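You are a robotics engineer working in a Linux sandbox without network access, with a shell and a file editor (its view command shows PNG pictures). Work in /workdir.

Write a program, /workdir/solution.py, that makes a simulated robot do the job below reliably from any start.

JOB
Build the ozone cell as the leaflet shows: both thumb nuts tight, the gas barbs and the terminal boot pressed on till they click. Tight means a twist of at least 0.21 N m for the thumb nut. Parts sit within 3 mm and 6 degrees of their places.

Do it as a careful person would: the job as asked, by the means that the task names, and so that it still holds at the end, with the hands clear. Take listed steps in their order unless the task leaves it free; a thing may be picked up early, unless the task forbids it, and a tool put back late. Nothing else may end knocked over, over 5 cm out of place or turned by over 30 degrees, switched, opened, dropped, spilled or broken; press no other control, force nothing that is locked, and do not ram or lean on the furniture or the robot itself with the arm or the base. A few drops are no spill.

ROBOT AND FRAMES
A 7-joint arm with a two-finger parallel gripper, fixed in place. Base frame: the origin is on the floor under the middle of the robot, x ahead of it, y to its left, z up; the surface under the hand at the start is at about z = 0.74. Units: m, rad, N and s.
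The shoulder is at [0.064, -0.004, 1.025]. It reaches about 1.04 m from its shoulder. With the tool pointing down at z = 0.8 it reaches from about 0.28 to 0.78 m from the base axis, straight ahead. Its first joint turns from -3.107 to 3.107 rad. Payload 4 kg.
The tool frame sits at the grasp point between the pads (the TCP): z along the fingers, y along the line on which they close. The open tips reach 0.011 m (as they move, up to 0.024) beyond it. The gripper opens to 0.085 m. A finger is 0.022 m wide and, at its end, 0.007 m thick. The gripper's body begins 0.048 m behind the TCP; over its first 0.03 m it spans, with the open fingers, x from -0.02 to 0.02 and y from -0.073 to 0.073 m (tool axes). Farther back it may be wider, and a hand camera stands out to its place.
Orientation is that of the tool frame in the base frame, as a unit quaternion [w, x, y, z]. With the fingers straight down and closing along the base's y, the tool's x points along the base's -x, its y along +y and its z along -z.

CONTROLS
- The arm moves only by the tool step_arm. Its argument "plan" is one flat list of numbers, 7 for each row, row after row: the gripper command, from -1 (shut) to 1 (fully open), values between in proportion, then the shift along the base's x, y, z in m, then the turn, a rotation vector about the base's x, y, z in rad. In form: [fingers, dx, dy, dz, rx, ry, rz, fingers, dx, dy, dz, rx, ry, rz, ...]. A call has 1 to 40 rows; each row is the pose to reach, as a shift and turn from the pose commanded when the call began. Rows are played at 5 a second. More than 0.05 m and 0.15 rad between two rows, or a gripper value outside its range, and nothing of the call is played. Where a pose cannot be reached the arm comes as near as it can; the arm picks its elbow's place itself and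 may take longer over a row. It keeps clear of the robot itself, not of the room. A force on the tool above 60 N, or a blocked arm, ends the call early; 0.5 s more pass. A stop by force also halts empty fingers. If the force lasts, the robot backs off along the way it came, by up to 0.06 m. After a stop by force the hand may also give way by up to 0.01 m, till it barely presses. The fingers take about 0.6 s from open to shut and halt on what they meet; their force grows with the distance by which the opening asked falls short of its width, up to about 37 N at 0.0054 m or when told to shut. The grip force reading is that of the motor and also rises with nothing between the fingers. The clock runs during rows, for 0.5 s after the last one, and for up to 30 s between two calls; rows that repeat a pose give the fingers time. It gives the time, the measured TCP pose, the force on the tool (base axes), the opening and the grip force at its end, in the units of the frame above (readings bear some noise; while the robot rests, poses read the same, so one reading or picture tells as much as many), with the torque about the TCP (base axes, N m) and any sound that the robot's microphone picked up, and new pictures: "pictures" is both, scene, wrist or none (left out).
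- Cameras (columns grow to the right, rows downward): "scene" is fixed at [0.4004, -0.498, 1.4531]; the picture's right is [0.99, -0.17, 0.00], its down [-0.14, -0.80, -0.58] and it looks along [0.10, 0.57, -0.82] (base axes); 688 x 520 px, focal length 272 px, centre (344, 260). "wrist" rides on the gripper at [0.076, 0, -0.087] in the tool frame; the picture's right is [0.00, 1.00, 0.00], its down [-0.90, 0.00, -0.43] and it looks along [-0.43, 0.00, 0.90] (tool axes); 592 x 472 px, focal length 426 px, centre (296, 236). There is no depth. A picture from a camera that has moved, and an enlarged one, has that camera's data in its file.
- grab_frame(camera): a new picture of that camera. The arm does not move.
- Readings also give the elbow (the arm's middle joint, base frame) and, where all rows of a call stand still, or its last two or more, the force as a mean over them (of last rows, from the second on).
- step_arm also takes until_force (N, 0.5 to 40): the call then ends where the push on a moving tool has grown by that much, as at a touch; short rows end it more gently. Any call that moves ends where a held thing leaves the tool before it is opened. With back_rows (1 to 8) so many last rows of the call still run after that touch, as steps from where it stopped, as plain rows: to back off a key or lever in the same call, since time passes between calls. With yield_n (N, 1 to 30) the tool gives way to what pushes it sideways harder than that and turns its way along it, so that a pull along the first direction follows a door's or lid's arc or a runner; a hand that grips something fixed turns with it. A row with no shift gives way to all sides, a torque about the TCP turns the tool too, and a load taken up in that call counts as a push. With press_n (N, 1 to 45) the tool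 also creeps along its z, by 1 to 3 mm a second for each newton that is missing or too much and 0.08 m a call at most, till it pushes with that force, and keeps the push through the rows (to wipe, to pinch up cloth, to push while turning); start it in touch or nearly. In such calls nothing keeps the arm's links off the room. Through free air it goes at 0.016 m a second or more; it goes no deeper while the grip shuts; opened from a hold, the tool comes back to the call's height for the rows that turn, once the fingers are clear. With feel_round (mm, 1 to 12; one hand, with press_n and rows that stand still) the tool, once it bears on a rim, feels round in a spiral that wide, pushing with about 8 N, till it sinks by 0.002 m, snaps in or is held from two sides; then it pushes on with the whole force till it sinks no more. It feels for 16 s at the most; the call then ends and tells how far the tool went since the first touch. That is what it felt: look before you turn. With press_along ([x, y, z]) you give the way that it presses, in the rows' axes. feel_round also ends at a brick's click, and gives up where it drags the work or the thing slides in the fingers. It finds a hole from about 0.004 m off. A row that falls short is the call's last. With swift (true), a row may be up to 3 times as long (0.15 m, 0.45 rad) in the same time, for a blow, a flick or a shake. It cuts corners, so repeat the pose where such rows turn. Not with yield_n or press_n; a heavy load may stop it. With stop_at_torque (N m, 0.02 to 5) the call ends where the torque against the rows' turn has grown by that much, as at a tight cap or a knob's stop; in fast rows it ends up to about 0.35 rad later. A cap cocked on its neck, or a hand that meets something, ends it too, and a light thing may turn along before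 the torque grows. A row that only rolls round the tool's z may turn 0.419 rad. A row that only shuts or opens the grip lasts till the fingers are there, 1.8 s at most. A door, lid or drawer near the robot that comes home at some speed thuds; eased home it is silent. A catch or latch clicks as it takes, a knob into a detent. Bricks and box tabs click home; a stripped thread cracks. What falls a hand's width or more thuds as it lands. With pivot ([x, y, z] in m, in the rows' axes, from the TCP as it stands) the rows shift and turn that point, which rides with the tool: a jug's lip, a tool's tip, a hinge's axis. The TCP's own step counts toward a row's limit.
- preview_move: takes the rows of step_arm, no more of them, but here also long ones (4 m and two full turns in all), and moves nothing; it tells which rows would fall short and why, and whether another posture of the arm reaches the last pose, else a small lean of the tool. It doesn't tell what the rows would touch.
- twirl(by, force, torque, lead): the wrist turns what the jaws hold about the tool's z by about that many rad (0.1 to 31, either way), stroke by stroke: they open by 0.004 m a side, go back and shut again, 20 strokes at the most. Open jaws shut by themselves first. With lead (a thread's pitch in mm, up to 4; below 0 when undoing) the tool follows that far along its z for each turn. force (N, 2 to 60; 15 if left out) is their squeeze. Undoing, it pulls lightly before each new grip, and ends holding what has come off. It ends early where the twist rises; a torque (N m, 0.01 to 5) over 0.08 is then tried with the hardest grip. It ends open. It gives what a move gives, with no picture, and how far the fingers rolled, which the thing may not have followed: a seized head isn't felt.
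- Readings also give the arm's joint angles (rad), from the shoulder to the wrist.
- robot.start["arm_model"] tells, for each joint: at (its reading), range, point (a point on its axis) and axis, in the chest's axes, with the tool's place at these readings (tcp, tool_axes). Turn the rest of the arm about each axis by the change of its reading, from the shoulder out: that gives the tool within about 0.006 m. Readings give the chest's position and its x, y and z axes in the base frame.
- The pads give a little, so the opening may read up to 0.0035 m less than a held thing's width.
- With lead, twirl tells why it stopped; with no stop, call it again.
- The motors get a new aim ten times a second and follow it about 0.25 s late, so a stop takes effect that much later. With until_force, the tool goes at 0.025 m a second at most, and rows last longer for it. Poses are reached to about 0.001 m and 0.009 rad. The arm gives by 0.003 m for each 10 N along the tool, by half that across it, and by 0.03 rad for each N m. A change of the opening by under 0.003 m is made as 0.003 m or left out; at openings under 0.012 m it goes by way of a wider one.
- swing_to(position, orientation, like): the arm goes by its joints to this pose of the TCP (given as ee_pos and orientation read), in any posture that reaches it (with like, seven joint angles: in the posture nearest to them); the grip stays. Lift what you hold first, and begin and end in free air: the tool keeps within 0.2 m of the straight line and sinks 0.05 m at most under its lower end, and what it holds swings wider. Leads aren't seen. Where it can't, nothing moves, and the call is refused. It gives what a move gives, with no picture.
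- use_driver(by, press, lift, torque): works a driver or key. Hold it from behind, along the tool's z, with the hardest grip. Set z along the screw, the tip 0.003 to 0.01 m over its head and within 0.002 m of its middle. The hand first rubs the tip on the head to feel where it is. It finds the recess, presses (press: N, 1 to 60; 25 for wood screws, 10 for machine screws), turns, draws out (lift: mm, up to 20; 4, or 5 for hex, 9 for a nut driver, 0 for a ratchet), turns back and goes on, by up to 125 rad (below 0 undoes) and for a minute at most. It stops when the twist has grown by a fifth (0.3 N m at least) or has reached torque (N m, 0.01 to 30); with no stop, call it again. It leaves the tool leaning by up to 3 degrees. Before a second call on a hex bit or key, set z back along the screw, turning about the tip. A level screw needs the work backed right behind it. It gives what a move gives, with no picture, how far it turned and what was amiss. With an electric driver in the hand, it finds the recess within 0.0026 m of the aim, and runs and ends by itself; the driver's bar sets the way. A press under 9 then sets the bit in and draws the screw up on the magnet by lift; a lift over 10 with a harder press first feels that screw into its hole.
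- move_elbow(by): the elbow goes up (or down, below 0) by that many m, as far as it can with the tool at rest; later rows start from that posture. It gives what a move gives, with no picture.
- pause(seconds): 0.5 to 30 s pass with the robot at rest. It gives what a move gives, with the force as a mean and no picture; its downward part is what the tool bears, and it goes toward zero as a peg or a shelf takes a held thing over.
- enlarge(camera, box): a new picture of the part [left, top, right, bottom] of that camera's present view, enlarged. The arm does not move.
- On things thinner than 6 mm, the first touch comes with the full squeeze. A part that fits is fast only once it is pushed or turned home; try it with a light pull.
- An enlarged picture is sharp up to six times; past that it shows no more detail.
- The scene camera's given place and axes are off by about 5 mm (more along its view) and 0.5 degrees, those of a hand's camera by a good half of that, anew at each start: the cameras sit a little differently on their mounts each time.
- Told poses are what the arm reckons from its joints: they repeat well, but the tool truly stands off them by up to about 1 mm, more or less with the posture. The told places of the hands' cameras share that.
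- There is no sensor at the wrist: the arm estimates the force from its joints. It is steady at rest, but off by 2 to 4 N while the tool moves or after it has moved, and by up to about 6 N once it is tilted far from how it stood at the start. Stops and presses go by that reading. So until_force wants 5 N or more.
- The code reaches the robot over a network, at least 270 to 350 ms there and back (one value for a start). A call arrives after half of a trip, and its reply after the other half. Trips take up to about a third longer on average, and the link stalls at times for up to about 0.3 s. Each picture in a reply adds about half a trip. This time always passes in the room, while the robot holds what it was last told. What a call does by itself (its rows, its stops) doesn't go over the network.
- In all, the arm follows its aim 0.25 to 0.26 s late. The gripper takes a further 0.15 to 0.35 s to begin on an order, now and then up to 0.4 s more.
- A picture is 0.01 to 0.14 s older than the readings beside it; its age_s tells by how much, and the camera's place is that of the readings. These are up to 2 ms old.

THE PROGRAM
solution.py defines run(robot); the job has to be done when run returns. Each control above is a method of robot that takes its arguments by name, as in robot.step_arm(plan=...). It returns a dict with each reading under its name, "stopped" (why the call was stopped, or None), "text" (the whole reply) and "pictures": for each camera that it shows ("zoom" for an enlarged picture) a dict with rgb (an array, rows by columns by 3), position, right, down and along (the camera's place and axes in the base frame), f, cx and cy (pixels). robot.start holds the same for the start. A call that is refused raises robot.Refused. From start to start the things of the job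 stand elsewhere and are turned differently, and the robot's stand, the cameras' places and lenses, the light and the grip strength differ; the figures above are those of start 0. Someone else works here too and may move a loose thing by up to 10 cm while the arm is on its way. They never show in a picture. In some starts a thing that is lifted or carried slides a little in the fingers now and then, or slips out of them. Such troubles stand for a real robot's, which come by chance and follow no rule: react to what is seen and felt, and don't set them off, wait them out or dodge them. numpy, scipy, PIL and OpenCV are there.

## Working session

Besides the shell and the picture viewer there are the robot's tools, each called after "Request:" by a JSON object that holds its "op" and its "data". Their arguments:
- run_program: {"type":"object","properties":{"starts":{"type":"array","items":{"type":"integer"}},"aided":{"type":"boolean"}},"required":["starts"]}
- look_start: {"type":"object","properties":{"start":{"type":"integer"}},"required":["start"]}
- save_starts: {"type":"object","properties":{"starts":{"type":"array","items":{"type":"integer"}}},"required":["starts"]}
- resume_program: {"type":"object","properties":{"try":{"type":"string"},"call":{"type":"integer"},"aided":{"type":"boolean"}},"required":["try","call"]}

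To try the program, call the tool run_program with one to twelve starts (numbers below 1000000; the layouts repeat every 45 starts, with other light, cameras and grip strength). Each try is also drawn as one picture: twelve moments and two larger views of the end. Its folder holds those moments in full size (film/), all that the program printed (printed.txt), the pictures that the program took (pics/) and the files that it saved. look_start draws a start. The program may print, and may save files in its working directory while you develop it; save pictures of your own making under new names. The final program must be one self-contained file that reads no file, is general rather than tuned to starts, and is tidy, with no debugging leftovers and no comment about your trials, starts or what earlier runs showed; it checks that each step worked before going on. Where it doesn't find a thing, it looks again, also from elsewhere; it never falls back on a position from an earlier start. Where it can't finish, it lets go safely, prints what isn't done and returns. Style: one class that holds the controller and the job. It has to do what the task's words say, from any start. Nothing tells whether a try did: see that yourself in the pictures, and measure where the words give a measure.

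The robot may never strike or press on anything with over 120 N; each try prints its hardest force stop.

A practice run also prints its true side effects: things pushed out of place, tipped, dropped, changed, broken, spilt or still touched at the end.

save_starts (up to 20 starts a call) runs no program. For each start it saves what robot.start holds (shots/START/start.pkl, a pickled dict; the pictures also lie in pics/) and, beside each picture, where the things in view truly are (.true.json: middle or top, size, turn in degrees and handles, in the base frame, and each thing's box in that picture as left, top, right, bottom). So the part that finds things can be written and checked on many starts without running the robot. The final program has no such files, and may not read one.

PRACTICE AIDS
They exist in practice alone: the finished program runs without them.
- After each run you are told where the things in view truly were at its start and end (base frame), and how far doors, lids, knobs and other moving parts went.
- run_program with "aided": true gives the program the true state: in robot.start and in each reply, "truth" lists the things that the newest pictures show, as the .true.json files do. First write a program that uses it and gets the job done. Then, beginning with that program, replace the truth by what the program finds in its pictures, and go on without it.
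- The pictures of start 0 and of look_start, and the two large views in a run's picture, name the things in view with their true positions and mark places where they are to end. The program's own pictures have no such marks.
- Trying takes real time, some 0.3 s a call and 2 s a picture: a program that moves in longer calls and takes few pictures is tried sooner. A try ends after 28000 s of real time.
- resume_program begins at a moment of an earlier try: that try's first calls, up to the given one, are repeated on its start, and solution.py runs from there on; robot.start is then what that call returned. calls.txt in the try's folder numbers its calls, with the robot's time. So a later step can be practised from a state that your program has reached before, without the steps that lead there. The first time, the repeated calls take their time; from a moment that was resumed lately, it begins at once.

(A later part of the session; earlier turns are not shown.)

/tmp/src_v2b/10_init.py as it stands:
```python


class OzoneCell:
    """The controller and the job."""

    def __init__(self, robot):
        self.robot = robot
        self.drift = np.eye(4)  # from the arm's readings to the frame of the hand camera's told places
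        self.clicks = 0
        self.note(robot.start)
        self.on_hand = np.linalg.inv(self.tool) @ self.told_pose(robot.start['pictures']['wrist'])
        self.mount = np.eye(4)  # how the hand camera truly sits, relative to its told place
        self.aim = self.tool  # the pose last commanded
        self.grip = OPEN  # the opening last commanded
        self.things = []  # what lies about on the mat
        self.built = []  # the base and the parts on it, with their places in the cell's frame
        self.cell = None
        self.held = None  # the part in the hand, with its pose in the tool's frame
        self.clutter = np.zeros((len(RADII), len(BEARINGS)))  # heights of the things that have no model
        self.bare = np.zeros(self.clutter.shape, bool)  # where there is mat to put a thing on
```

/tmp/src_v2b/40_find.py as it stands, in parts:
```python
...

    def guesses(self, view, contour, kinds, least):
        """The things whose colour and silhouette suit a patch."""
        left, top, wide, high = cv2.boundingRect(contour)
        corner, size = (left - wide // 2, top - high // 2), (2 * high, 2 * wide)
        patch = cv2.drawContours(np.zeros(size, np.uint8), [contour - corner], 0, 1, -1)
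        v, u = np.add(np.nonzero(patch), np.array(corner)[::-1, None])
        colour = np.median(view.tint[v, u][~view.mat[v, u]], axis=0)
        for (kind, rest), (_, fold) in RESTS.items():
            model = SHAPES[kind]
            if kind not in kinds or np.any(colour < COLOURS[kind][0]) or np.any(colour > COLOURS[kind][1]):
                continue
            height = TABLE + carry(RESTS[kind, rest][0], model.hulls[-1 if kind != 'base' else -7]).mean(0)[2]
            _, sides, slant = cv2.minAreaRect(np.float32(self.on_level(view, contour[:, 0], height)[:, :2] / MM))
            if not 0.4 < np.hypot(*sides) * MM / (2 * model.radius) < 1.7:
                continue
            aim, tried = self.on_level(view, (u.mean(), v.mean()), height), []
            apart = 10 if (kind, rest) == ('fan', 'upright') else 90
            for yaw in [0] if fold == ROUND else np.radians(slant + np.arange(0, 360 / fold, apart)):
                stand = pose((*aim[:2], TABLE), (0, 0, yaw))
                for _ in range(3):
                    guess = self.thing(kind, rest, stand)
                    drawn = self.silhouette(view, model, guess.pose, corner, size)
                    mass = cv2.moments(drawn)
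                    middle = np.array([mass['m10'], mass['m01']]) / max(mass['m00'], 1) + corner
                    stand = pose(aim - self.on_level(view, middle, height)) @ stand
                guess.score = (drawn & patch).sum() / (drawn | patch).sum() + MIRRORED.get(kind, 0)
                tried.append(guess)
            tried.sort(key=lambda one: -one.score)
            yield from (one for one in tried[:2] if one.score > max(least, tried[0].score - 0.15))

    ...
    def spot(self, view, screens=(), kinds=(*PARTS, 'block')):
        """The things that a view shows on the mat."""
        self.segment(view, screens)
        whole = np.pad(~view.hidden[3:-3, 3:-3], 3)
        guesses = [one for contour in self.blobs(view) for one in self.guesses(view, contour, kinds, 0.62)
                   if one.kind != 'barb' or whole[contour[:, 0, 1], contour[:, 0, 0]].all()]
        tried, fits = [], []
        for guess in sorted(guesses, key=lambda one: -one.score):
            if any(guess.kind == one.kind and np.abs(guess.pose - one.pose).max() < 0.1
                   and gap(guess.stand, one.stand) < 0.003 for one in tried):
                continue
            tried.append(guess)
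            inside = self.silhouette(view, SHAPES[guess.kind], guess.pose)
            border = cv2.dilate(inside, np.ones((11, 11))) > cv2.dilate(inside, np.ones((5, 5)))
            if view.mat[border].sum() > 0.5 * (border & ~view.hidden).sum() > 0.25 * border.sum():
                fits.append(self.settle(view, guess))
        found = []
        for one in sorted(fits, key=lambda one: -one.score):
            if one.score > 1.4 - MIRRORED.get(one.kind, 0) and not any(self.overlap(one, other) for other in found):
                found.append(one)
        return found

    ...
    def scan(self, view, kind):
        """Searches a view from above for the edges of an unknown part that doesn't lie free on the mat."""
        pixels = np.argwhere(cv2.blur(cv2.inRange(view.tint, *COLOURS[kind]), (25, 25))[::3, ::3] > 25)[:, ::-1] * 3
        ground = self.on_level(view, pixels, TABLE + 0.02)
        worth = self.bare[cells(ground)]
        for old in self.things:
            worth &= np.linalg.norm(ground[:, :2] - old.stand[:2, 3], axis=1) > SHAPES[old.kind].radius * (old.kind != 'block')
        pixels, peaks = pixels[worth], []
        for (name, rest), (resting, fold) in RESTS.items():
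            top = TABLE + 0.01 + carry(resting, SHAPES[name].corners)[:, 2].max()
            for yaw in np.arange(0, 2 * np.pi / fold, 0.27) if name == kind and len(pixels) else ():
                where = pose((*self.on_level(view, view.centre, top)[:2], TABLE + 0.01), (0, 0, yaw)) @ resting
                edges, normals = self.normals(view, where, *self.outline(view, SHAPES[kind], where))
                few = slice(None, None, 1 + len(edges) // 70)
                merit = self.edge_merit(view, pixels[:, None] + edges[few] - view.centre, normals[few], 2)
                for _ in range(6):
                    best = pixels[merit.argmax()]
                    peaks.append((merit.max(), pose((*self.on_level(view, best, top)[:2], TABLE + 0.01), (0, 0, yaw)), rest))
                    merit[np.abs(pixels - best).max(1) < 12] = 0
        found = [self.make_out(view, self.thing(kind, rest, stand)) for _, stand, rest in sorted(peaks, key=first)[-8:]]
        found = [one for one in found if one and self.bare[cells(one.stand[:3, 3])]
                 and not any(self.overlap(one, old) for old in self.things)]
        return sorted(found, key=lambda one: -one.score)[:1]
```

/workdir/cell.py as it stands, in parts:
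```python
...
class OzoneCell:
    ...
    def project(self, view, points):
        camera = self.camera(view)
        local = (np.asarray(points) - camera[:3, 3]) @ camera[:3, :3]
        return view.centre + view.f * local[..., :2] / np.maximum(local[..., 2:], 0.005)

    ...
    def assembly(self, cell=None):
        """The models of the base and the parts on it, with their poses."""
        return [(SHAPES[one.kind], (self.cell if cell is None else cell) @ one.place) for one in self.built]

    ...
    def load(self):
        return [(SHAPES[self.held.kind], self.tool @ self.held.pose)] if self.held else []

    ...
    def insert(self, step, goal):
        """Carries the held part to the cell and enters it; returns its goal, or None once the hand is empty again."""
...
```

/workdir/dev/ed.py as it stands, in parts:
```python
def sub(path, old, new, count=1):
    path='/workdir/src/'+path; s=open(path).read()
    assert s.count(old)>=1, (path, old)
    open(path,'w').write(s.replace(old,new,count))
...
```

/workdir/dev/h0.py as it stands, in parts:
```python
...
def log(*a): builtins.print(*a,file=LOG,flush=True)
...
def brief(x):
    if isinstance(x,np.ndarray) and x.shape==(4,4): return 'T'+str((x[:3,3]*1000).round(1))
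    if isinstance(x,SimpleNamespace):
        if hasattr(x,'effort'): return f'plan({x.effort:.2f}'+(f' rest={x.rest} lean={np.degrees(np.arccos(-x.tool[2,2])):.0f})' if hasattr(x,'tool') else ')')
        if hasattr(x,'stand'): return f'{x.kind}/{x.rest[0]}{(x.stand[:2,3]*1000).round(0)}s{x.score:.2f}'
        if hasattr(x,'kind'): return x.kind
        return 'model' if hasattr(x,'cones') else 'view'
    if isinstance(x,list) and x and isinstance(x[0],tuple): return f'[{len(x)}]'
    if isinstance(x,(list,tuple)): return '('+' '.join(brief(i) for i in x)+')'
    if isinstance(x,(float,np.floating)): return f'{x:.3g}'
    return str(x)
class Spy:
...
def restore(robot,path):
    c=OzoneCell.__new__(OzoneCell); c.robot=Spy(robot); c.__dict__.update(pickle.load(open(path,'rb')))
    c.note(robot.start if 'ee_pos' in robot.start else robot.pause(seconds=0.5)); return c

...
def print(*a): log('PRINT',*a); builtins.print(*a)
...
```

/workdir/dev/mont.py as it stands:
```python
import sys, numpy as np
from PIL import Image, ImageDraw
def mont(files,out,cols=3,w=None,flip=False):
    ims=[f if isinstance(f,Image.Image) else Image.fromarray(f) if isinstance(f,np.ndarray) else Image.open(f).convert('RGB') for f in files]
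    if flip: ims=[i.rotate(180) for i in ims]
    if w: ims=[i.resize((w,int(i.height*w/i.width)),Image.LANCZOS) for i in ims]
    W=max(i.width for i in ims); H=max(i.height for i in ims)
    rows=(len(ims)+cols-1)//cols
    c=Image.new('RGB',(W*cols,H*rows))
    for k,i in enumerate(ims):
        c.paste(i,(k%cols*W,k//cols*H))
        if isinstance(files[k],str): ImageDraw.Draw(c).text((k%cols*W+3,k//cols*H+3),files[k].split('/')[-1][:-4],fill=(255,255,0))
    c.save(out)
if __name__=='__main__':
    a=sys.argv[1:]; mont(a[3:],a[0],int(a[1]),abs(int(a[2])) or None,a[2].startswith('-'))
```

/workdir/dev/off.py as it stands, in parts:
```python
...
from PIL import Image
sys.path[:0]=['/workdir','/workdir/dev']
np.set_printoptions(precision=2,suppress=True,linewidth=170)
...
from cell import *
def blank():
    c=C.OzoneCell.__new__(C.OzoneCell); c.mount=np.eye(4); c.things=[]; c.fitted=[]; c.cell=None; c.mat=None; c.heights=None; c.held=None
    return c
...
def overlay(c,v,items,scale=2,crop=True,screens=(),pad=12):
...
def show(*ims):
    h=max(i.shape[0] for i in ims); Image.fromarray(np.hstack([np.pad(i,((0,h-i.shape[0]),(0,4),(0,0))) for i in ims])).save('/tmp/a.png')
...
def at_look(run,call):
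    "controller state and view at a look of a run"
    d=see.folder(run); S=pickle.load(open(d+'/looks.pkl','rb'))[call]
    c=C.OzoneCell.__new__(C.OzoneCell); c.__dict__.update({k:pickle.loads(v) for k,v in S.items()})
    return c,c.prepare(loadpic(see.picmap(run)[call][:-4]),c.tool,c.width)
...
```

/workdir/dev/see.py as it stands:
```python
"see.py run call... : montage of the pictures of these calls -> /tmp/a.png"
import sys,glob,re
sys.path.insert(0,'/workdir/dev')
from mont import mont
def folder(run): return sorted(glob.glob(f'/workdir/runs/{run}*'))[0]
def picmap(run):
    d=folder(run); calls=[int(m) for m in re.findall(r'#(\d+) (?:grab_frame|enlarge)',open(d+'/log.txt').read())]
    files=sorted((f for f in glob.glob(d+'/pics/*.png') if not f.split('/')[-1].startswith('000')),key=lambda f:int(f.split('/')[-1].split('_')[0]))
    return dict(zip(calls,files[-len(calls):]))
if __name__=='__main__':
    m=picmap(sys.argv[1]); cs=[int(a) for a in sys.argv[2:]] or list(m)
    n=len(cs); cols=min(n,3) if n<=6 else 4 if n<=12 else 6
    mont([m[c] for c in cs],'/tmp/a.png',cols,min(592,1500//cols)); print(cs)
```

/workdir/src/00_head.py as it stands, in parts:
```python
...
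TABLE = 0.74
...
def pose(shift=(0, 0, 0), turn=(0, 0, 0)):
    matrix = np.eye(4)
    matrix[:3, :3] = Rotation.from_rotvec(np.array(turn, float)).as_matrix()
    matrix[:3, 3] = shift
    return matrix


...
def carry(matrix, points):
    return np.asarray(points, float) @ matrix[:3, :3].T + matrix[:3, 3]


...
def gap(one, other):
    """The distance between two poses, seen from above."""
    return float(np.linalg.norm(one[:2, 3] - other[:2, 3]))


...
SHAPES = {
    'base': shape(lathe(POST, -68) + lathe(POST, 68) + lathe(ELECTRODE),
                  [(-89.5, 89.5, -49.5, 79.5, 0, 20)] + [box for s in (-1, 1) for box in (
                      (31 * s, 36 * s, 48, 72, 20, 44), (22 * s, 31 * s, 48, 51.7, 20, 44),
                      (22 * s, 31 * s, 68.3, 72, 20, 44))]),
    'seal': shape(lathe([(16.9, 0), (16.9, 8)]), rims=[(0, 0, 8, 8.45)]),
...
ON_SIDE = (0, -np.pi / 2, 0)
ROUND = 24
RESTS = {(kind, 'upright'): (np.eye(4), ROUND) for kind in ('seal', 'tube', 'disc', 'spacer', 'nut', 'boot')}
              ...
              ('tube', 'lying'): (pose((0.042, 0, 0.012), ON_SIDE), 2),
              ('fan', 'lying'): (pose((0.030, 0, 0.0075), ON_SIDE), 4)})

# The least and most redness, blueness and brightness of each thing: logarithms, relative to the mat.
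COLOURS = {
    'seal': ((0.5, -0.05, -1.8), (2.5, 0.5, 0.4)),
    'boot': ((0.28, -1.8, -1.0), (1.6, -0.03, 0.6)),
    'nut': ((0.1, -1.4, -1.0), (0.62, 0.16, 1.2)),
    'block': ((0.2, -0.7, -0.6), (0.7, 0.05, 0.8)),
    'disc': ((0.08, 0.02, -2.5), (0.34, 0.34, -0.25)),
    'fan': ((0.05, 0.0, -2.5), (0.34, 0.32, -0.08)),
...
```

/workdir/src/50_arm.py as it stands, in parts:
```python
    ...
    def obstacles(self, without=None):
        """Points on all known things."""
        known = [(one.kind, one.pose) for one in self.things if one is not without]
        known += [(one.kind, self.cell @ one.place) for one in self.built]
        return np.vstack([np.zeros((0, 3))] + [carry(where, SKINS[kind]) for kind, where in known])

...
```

View /tmp/a.png

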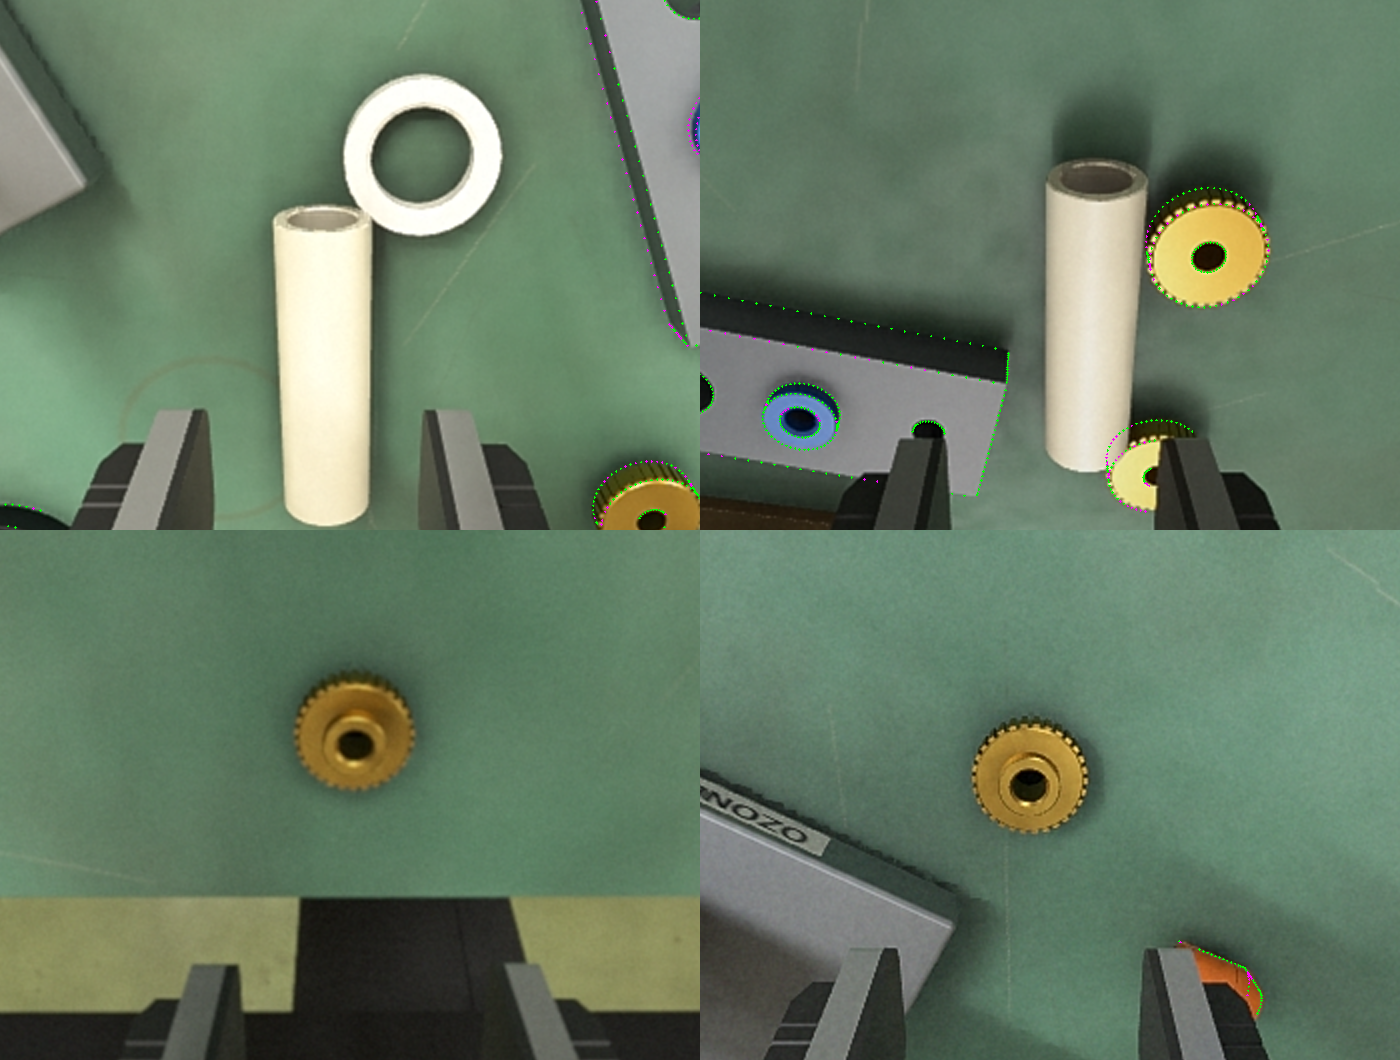

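```bash
cd /workdir; grep -h -B3 -A3 "^DROP boot" runs/027_start18/log.txt | cut -c1-140; cat > /tmp/e.py <<'E'
import sys; sys.path.insert(0,'/workdir/dev')
from ed import *
sub('00_head.py',"""              ('fan', 'lying'): (pose((0.030, 0, 0.0075), ON_SIDE), 4)})
""","""              ('fan', 'lying'): (pose((0.030, 0, 0.0075), ON_SIDE), 4)})
# So a thing rests only after a fall.
TUMBLED = {('nut', 'inverted'): (pose((0, 0, 0.014), (0, np.pi, 0)), ROUND),
           ('nut', 'lying'): (pose((0.0095, 0, 0.0146), ON_SIDE), 1),
           ('seal', 'lying'): (pose((0.004, 0, 0.0169), ON_SIDE), 2),
           ('spacer', 'lying'): (pose((0.004, 0, 0.0189), ON_SIDE), 2),
           ('disc', 'lying'): (pose((0.005, 0, 0.0279), ON_SIDE), 2)}
RESTS.update(TUMBLED)
""")
sub('10_init.py',"""        self.held = None  # the part""","""        self.fallen = set()  # the kinds of the parts that have slipped out of the fingers
        self.snags = np.zeros((0, 3))  # where the fingertips have met something that isn't known
        self.held = None  # the part""")
sub('40_find.py','''    def guesses(self, view, contour, kinds, least):''','''    def rests(self, kinds):
        """The ways in which things of some kinds may rest."""
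        return [key for key in RESTS if key[0] in kinds and (key not in TUMBLED or key[0] in self.fallen)]

    def guesses(self, view, contour, kinds, least):''')
sub('40_find.py','''        for (kind, rest), (_, fold) in RESTS.items():
            model = SHAPES[kind]
            if kind not in kinds or np.any(colour''','''        for kind, rest in self.rests(kinds):
            model, (resting, fold) = SHAPES[kind], RESTS[kind, rest]
            if np.any(colour''')
sub('40_find.py',"carry(RESTS[kind, rest][0], model.hulls[","carry(resting, model.hulls[")
sub('40_find.py',"apart = 10 if (kind, rest) == ('fan', 'upright') else 90","apart = 10 if (kind, rest) == ('fan', 'upright') or (kind, rest) in TUMBLED else 90")
sub('40_find.py',"""            if any(guess.kind == one.kind and np.abs""","""            if any((guess.kind, guess.rest) == (one.kind, one.rest) and np.abs""")
sub('40_find.py','''        for (name, rest), (resting, fold) in RESTS.items():
            top = TABLE + 0.01 + carry(resting, SHAPES[name].corners)[:, 2].max()
            for yaw in np.arange(0, 2 * np.pi / fold, 0.27) if name == kind and len(pixels) else ():
''','''        for _, rest in self.rests([kind]) if len(pixels) else ():
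            resting, fold = RESTS[kind, rest]
            top = TABLE + 0.01 + carry(resting, SHAPES[kind].corners)[:, 2].max()
            for yaw in np.arange(0, 2 * np.pi / fold, 0.27):
''')
sub('50_arm.py',"return np.vstack([np.zeros((0, 3))] + [","return np.vstack([self.snags] + [")
E
python3 /tmp/e.py; ./build.sh; sed -i "s/^STATE=(/STATE=('fallen','snags',/" dev/h0.py
python3 - <<'E'
s=open('/workdir/dev/off.py').read()
s=s.replace("def blank():","C.OzoneCell.fallen=set(); C.OzoneCell.snags=np.zeros((0,3))\ndef blank():",1)
open('/workdir/dev/off.py','w').write(s)
s=open('/workdir/dev/h0.py').read()
s=s.replace("c.robot=Spy(robot); c.__dict__","c.robot=Spy(robot); c.fallen=set(); c.snags=np.zeros((0,3)); c.__dict__").replace("np.arccos(-x.tool[2,2])","np.arccos(-x.tool[2,2].clip(-1,1))")
open('/workdir/dev/h0.py','w').write(s)
E
cat > dev/t_rest.py <<'E'
"detections of one kind with the tumbled rests on, at the looks of a step"
import sys,time; sys.path.insert(0,'/workdir/dev')
from off import *
def calls(run,step):
    t=open(see.folder(run)+'/log.txt').read(); t=t.split(f'==== step {step} ')[1].split('==== step')[0]
    return [int(m) for m in re.findall(r'#(\d+) grab_frame\n(?:(?:      |TRUTH).*\n)*observe',t)]
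for run,step,kind,n in [a.split(':') for a in sys.argv[1:]]:
    for call in calls(run,step)[:int(n)]:
        c,v=at_look(run,call); c.fallen={kind}; fits=[]; st=c.settle
        c.settle=lambda v,g: fits.append(st(v,g)) or fits[-1]
        t=time.time(); found=c.spot(v,c.assembly()+c.load()); t=time.time()-t
        out=[]
        for f in found:
            riv={}
            for g in fits:
                if gap(g.stand,f.stand)<0.015 and (g.kind,g.rest)!=(f.kind,f.rest): riv[g.kind[:2]+g.rest[0]]=max(riv.get(g.kind[:2]+g.rest[0],0),round(g.score,2))
            if f.kind==kind or any(k[:2]==kind[:2] for k in riv): out.append(f'{f.kind}/{f.rest[0]}{(f.stand[:2,3]*1000).round()} {f.score:.2f} r{f.range:.2f} '+' '.join(f'{k}{x}' for k,x in riv.items()))
        print(run[2:],call,f'{t:.1f}s',' | '.join(out))
E
OMP_NUM_THREADS=1 python3 dev/t_rest.py 027_start13:13:nut:3 027_start13:14:nut:4 027_start46:14:nut:4 027_start14:11:seal:4 026_start2:14:nut:3 026_start4:13:nut:1 026_start5:13:nut:1 026_start9:13:nut:1 026_start10:14:nut:1| cut -c1-220
```

```text
7_start13 333 0.9s nut/u[391. -77.] 1.63 r0.23 nui1.3 nul1.18 bol1.13
7_start13 343 0.3s nut/u[ 414. -202.] 1.71 r0.48 nui1.68 bol1.23 nul1.23
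7_start13 346 0.3s nut/u[ 563. -515.] 1.54 r0.24 nui1.38 bol1.15
7_start13 376 0.8s nut/i[ 414. -203.] 1.65 r0.22 nuu1.57 nul1.24 bol1.26
7_start13 386 0.4s nut/u[ 453. -163.] 1.79 r0.46 nui1.64 bol1.28
7_start13 389 0.6s nut/i[ 452. -163.] 1.68 r0.22 nuu1.55 nul1.24 bol1.25
7_start13 396 0.4s nut/i[ 452. -164.] 1.66 r0.22 nuu1.55 nul1.23 bol1.31
7_start46 419 0.9s 
7_start46 429 0.3s 
7_start46 431 0.4s nut/i[328.  45.] 1.68 r0.51 nuu1.59 nul1.33 bol1.26 bou1.12
7_start46 434 0.5s nut/i[326.  45.] 1.61 r0.21 nuu1.49 nul1.21 bol1.21
7_start14 280 0.1s seal/u[516. -39.] 1.86 r0.21 
7_start14 291 0.2s 
7_start14 293 0.1s 
7_start14 295 0.2s 
6_start2 327 0.7s nut/u[ 674. -148.] 1.48 r0.24 nui1.36 nul1.2 bol1.14
6_start2 337 0.4s nut/u[ 641. -196.] 1.81 r0.47 nui1.63 bol1.25
6_start2 340 0.7s nut/i[ 640. -197.] 1.61 r0.22 nuu1.55 nul1.31 bol1.24
6_start4 295 0.8s nut/u[ 621. -245.] 1.72 r0.23 nui1.33 nul1.19 bol1.17
6_start5 320 1.1s nut/u[547. -89.] 1.66 r0.23 nui1.34 nul1.15 bol1.15
6_start9 310 1.3s nut/u[ 390. -135.] 1.64 r0.34 nui1.43 nul1.22 bol1.36 bou1.0 | nut/u[ 492. -288.] 1.47 r0.23 nui1.22 nul1.13 bol1.07
6_start10 340 0.6s nut/u[ 514. -492.] 1.64 r0.23 nui1.36 nul1.15 bol1.12
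```

```bash
cd /workdir; python3 - <<'E'
import sys; sys.path.insert(0,'/workdir/dev')
from off import *
ims=[]
for run,call in (('026_start2',327),('026_start2',340),('027_start13',389),('027_start46',434)):
    c,v=at_look(run,call); c.fallen={'nut'}
    f=min([t for t in c.spot(v,c.assembly()) if t.kind=='nut'],key=lambda t:t.range)
    ims.append(overlay(c,v,[('nut',f.pose)],scale=4,pad=8))
c,v=at_look('027_start14',291); p=c.project(v,(.496,.014,.757)).astype(int); print(p)
ims.append(cv2.resize(v.rgb[max(0,p[1]-60):p[1]+60,max(0,p[0]-60):p[0]+60],None,fx=3,fy=3))
show(*ims)
E
```

```text
[342 242]
```

View /tmp/a.png

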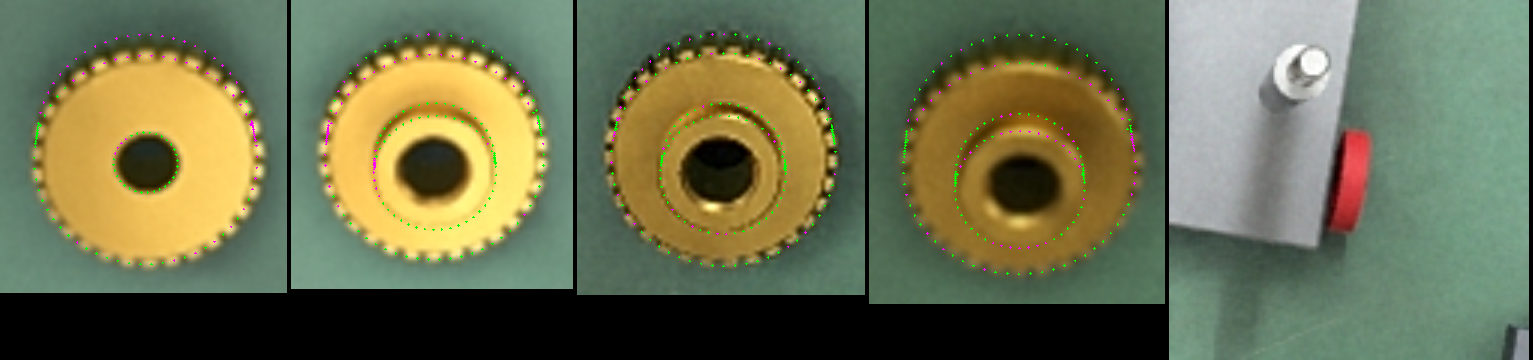

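```bash
cd /workdir; wc -l src/*.py; cat src/00_head.py src/10_init.py
```

```text
  265 src/00_head.py
   22 src/10_init.py
   48 src/20_camera.py
  153 src/30_edges.py
  156 src/40_find.py
  158 src/50_arm.py
  135 src/60_world.py
  136 src/70_plan.py
   95 src/80_job.py
  237 src/85_set.py
 1405 total
"""Builds the ozone cell of the leaflet: stack, head, thumb nuts, boot, barbs and fan.

Every part has a simple solid model. Parts are found by colour and outline in the hand camera's
pictures, and located by fitting the model's edges. The same models keep the hand clear of things.
Poses are 4 x 4 matrices in the base frame; model sizes are in mm, everything else is in m and rad.
"""
from functools import lru_cache
from itertools import product
from operator import itemgetter
from types import SimpleNamespace

import cv2
import numpy as np
from scipy.spatial.transform import Rotation

MM = 0.001
TABLE = 0.74
SHOULDER = np.array([0.06, 0.0, 1.025])
UPPER_ARM, FOREARM, HAND = 0.4208, 0.3143, 0.3096
JOINT_LIMITS = np.array([3.05, 2.2, 3.05, 2.53, 3.05, 2.04, 3.05])
JOINT_STRIDES = np.array([0.05, 0.05, 1, 0.07, 0.1, 0.1, 0.15])
OPEN = 0.085
PLAY = 0.008  # by so much the fingers open wider than what they pass
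HOVER = 0.1
LEANS = (0, 0.17, -0.17, 0.35, -0.35, 0.52, -0.52, 0.7, -0.7, 0.85, 1.0)
# Offsets at which a seat is felt for: along the camera's view, which judges that way worst, and across it.
NUDGES = sorted((np.array([1.1 * i + 0.55 * j, 0.95 * j]) * MM for i, j in product(range(-4, 5), range(-2, 3))),
                key=lambda nudge: np.hypot(nudge[0], 1.6 * nudge[1]))
RADII, BEARINGS = np.arange(0.3, 1.1, 0.01), np.arange(-1.3, 1.3, 0.015)
FINGERS_DOWN = np.diag([1.0, -1.0, -1.0, 1.0])
first, second = itemgetter(0), itemgetter(1)


def pose(shift=(0, 0, 0), turn=(0, 0, 0)):
    matrix = np.eye(4)
    matrix[:3, :3] = Rotation.from_rotvec(np.array(turn, float)).as_matrix()
    matrix[:3, 3] = shift
    return matrix


def spin(angle):
    cos, sin = np.cos(angle), np.sin(angle)
    return np.array([[cos, -sin, 0, 0], [sin, cos, 0, 0], [0, 0, 1, 0], [0, 0, 0, 1]])


def pitch(angle):
    cos, sin = np.cos(angle), np.sin(angle)
    return np.array([[cos, 0, sin, 0], [0, 1, 0, 0], [-sin, 0, cos, 0], [0, 0, 0, 1]])


def lifted(matrix, height):
    return pose((0, 0, height)) @ matrix


def carry(matrix, points):
    return np.asarray(points, float) @ matrix[:3, :3].T + matrix[:3, 3]


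def turn_between(start, end):
    return Rotation.from_matrix(end[:3, :3] @ start[:3, :3].T).as_rotvec()


def hand_pose(at, heading, lean, roll=0.0):
    """The tool pointing down, its camera toward the heading; a lean swings the fingers that way."""
    return pose(at, (0, 0, heading)) @ pose(turn=(roll, 0, 0)) @ pitch(-lean) @ FINGERS_DOWN


def wrapped(angle):
    return (angle + np.pi) % (2 * np.pi) - np.pi


def polar(point):
    """How far from the shoulder's axis a point lies, and in which direction."""
    x, y = point[0] - SHOULDER[0], point[1] - SHOULDER[1]
    return np.hypot(x, y), np.arctan2(y, x)


def around(radius, bearing, height):
    x, y = SHOULDER[0] + radius * np.cos(bearing), SHOULDER[1] + radius * np.sin(bearing)
    return np.array([x, y, height + 0 * x])


def gap(one, other):
    """The distance between two poses, seen from above."""
    return float(np.linalg.norm(one[:2, 3] - other[:2, 3]))


def cells(points):
    """The indices of points in the maps of the table, which are laid out by radius and bearing."""
    return tuple(np.searchsorted(grid, values).clip(0, len(grid) - 1)
                 for grid, values in zip((RADII, BEARINGS), polar(np.transpose(points))))


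def unit(vectors):
    return vectors / (np.linalg.norm(vectors, axis=-1, keepdims=True) + 1e-12)


def lathe(profile, x=0, y=0):
    """The cones (x, y, z0, z1, r0, r1) of a turned profile of (radius, height) corners."""
    return [(x, y, z0, z1, r0, r1) for (r0, z0), (r1, z1) in zip(profile, profile[1:]) if z1 > z0]


def skin(model, pitch):
    """Points all over a model's surface."""
    def steps(low, high):
        return np.linspace(low, high, 2 + int(abs(high - low) / pitch))

    points = []
    for x, y, z0, z1, r0, r1 in model.cones:
        rims = [(np.interp(z, (z0, z1), (r0, r1)), z) for z in steps(z0, z1)] + [(r, z1) for r in steps(0, r1)[:-1]]
        points += [(x + r * np.cos(a), y + r * np.sin(a), z) for r, z in rims
                   for a in np.linspace(0, 2 * np.pi, 4 + int(8 * r / pitch), endpoint=False)]
    for box in model.boxes:
        grid = np.stack(np.meshgrid(*(steps(*side) for side in box)), axis=-1).reshape(-1, 3)
        points += list(grid[(grid[..., None] == box).any((1, 2))])
    return np.array(points)


def shape(cones=(), boxes=(), rims=(), bore=()):
    """A model of cones, boxes (x0, x1, y0, y1, z0, z1), rims of holes (x, y, z, radius) and a bore's profile."""
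    rims = np.reshape([*rims, *((0, 0, z, r) for r, z in bore)], (-1, 4)) * MM
    cones, bore = np.reshape(cones, (-1, 6)) * MM, np.reshape(bore, (-1, 2)) * MM
    boxes = np.sort(np.reshape(boxes, (-1, 3, 2)), axis=2) * MM
    angles = np.linspace(0, 2 * np.pi, 20, endpoint=False)
    hulls = [np.array([(x + r * np.cos(a), y + r * np.sin(a), z) for z, r in ((z0, r0), (z1, r1)) for a in angles])
             for x, y, z0, z1, r0, r1 in cones]
    hulls += [np.array([(x, y, z) for x in box[0] for y in box[1] for z in box[2]]) for box in boxes]
    corners = np.vstack(hulls)
    middle = (corners.min(0) + corners.max(0)) / 2
    return SimpleNamespace(cones=cones, boxes=boxes, rims=rims, bore=bore, hulls=hulls, corners=corners,
                           middle=middle, radius=np.linalg.norm(corners - middle, axis=1).max())


def ring(outer, inner, height, chamfer):
    return shape(lathe([(outer, 0), (outer, height)]),
                 bore=[(inner + chamfer, 0), (inner, chamfer), (inner, height - chamfer), (inner + chamfer, height)])


def joined(parts):
    """One model of several parts, which stand upright at their places and square to the axes."""
    placed = [(SHAPES[one.kind], *one.place[:3, 3]) for one in parts]
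    return shape(np.vstack([model.cones + (x, y, z, z, 0, 0) for model, x, y, z in placed]) / MM,
                 np.vstack([model.boxes + [[x], [y], [z]] for model, x, y, z in placed]) / MM,
                 np.vstack([model.rims + (x, y, z, 0) for model, x, y, z in placed]) / MM)


def tip_reach(width):
    """How far the fingertips stand beyond the tool's frame at an opening."""
    return float(np.interp(width, (0.015, 0.038, 0.056, 0.07, 0.085), (0.024, 0.0226, 0.02, 0.0162, 0.011)))


def fingertip(tool, width):
    """The two ends of the fingertips' edge at an opening, the lower one first, and where the tips bear on a level."""
    ends = carry(tool, [(side * 0.011, 0, tip_reach(width)) for side in (1, -1)])
    low, high = sorted(ends, key=lambda end: end[2])
    bearing = low + (high - low) * min(0.5, 0.0016 / (high[2] - low[2] + 1e-9))
    return low, high, np.array([*bearing[:2], low[2]])


@lru_cache(maxsize=64)
def fingers(width):
    """The model of the fingers and their links at an opening."""
    jaw, tip = width / 2 / MM, tip_reach(width) / MM
    return shape(boxes=[box for s in (-1, 1) for box in (
        (-11, 11, s * jaw, s * (jaw + 7.3), tip - 38, tip), (-11, 11, s * jaw, s * (jaw + 12), tip - 38, tip - 14),
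        (-17, 17, s * jaw, s * (jaw + 30), tip - 62, tip - 36))])


# The hand's body with the wrist, and its camera, in the tool's frame.
BODY = shape(lathe([(47, -360), (47, -150), (40, -150), (40, -80)]),
             [(-20, 20, -66, 66, -100, -48), (-54, -30, -20, 20, -140, -85), (35, 80, -10, 10, -135, -105),
              (40, 90, -48, 48, -182, -140)])
CAMERA = shape(boxes=[(66, 108, -22, 22, -125, -82)])
BODY_SKIN = np.vstack([skin(BODY, 0.025), skin(CAMERA, 0.025)])

# The cell's frame lies on the table under the electrode: x along the posts, y toward the fan.
POST = [(6.95, 20), (6.95, 121), (3.85, 121), (3.85, 156.3), (3, 157.4)]
ELECTRODE = [(8, 20), (8, 136), (6.5, 138), (3.4, 138), (3.4, 149.7), (2.4, 152)]
COLLAR = [(10, 16), (10, 20.5)]
SHAPES = {
    'base': shape(lathe(POST, -68) + lathe(POST, 68) + lathe(ELECTRODE),
                  [(-89.5, 89.5, -49.5, 79.5, 0, 20)] + [box for s in (-1, 1) for box in (
                      (31 * s, 36 * s, 48, 72, 20, 44), (22 * s, 31 * s, 48, 51.7, 20, 44),
                      (22 * s, 31 * s, 68.3, 72, 20, 44))]),
    'seal': shape(lathe([(16.9, 0), (16.9, 8)]), rims=[(0, 0, 8, 8.45)]),
    'tube': ring(12, 8.5, 84, 0),
    'disc': ring(27.9, 12.6, 10, 1.2),
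    'spacer': ring(18.9, 12.6, 8, 1.2),
    'nut': shape(lathe([(8, 0), (8, 5), (14.6, 5), (14.6, 14)]), rims=[(0, 0, 14, 4.2)]),
    'head': shape(lathe(COLLAR, -33) + lathe(COLLAR, 33), [(-86, 86, -22, 22, 0, 16)],
                  [(0, 0, 16, 8.5), (-68, 0, 16, 4.5), (68, 0, 16, 4.5), (-33, 0, 20.5, 5.4), (33, 0, 20.5, 5.4)]),
    'barb': shape(lathe([(3.1, 0), (4, 1.5), (4, 12), (7.9, 12), (7.9, 21), (3.5, 21), (3.5, 25), (4.5, 25), (3.5, 30),
                         (4.5, 30), (3.5, 35), (4.5, 35), (3.5, 40)]), rims=[(0, 0, 40, 2.2)]),
    'boot': shape(lathe([(9.7, 0), (10.1, 21), (5.8, 28)]), rims=[(0, 0, 0, 5)]),
    'fan': shape(boxes=[(-7.5, 7.5, -30, 30, 0, 60)]),
    'block': shape(boxes=[(-85, 85, -25, 25, 0, 24)]),
}
SKINS = {kind: skin(model, 0.004) for kind, model in SHAPES.items()}

# How each thing may rest on the table, and how many turns about the vertical then look the same.
# A thing that lies on its side points its lower end along x.
ON_SIDE = (0, -np.pi / 2, 0)
ROUND = 24
RESTS = {(kind, 'upright'): (np.eye(4), ROUND) for kind in ('seal', 'tube', 'disc', 'spacer', 'nut', 'boot')}
RESTS.update({(kind, 'upright'): (np.eye(4), 2) for kind in ('head', 'fan', 'block')})
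RESTS.update({('base', 'upright'): (np.eye(4), 1),
              ('barb', 'lying'): (pose((0.020, 0, 0.008), ON_SIDE), 1),
              ('boot', 'lying'): (pose((0.014, 0, 0.010), ON_SIDE), 1),
              ('tube', 'lying'): (pose((0.042, 0, 0.012), ON_SIDE), 2),
              ('fan', 'lying'): (pose((0.030, 0, 0.0075), ON_SIDE), 4)})
# So a thing rests only after a fall.
TUMBLED = {('nut', 'inverted'): (pose((0, 0, 0.014), (0, np.pi, 0)), ROUND),
           ('nut', 'lying'): (pose((0.0095, 0, 0.0146), ON_SIDE), 1),
           ('seal', 'lying'): (pose((0.004, 0, 0.0169), ON_SIDE), 2),
           ('spacer', 'lying'): (pose((0.004, 0, 0.0189), ON_SIDE), 2),
           ('disc', 'lying'): (pose((0.005, 0, 0.0279), ON_SIDE), 2)}
RESTS.update(TUMBLED)

# The least and most redness, blueness and brightness of each thing: logarithms, relative to the mat.
COLOURS = {
    'seal': ((0.5, -0.05, -1.8), (2.5, 0.5, 0.4)),
    'boot': ((0.28, -1.8, -1.0), (1.6, -0.03, 0.6)),
    'nut': ((0.1, -1.4, -1.0), (0.62, 0.16, 1.2)),
    'block': ((0.2, -0.7, -0.6), (0.7, 0.05, 0.8)),
    'disc': ((0.08, 0.02, -2.5), (0.34, 0.34, -0.25)),
    'fan': ((0.05, 0.0, -2.5), (0.34, 0.32, -0.08)),
    'spacer': ((0.08, -0.02, -0.2), (0.32, 0.28, 1.2)),
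    'tube': ((0.08, -0.12, -0.6), (0.34, 0.2, 1.0)),
    'barb': ((0.06, -0.05, -0.8), (0.34, 0.28, 1.0)),
    'head': ((0.08, 0.1, -0.8), (0.3, 0.38, 0.5)),
    'base': ((0.1, 0.04, -0.7), (0.32, 0.28, 0.8)),
}
MIRRORED = {'barb': 0.16}  # the share of a shiny thing that takes on the mat's colour


def part(width, cover, push, tamp, leeway):
    """How a part is handled.

    width: between the pads; cover: the height above its foot down to which the fingers reach; push: the hardest
    push on it, in N; tamp: the opening at which the fingertips bear on its top; leeway: how high it may seem to sit."""
    return SimpleNamespace(width=width * MM, cover=cover * MM, push=push, tamp=tamp * MM, leeway=leeway * MM)


PARTS = {'seal': part(34, 1.8, 42, 20, 2), 'tube': part(24, 62, 30, 19, 5), 'disc': part(56, 2, 12, 30, 3),
         'spacer': part(38, 1.8, 12, 29, 4.5), 'head': part(44, 3, 25, 22, 2), 'nut': part(29, 7, 5, 14, 2.5),
         'boot': part(20, 6.5, 48, 0, 2), 'barb': part(9, 24, 50, 0, 2), 'fan': part(60, 42, 15, 0, 2.5)}
RINGS = ('disc', 'spacer')
CLICKING = ('boot', 'barb')
FIXED = ('base', 'head', 'nut', *CLICKING)
THREAD_PITCH, NUT_TORQUE, NUT_GRIP_HEIGHT = 1.25, 0.3, TABLE + 0.1465


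def step(kind, foot, clear, bite, guide='base'):
    """A part's place in the cell, the heights at which its foot clears its seat and enters it, and what guides it."""
    place = pose(np.array(foot) * MM, (0, 0, np.pi / 2 if kind == 'fan' else 0))
    height, clear, bite = TABLE + np.array([foot[2], clear, bite]) * MM
    return SimpleNamespace(kind=kind, place=place, height=height, clear=clear, bite=bite, guide=guide)


STEPS = [step('seal', (0, 0, 20), 158, 138), step('tube', (0, 0, 28), 158, 138),
         *(step(('disc', 'spacer')[k % 2], (0, 0, 28 + 9 * k + k % 2), 158, 112, 'tube') for k in range(9)),
         step('seal', (0, 0, 112), 158, 138), step('head', (0, 0, 121), 158, 144.5),
         step('nut', (-68, 0, 137), 158, 158), step('nut', (68, 0, 137), 158, 158),
         step('boot', (0, 0, 138), 152, 152), step('barb', (-33, 0, 130), 146, 142, 'head'),
         step('barb', (33, 0, 130), 146, 142, 'head'), step('fan', (0, 60, 20), 60, 44)]


class OzoneCell:
    """The controller and the job."""

    def __init__(self, robot):
        self.robot = robot
        self.drift = np.eye(4)  # from the arm's readings to the frame of the hand camera's told places
        self.clicks = 0
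        self.note(robot.start)
        self.on_hand = np.linalg.inv(self.tool) @ self.told_pose(robot.start['pictures']['wrist'])
        self.mount = np.eye(4)  # how the hand camera truly sits, relative to its told place
        self.aim = self.tool  # the pose last commanded
        self.grip = OPEN  # the opening last commanded
        self.things = []  # what lies about on the mat
        self.built = []  # the base and the parts on it, with their places in the cell's frame
        self.cell = None
        self.fallen = set()  # the kinds of the parts that have slipped out of the fingers
        self.snags = np.zeros((0, 3))  # where the fingertips have met something that isn't known
        self.held = None  # the part in the hand, with its pose in the tool's frame
        self.clutter = np.zeros((len(RADII), len(BEARINGS)))  # heights of the things that have no model
        self.bare = np.zeros(self.clutter.shape, bool)  # where there is mat to put a thing on
```

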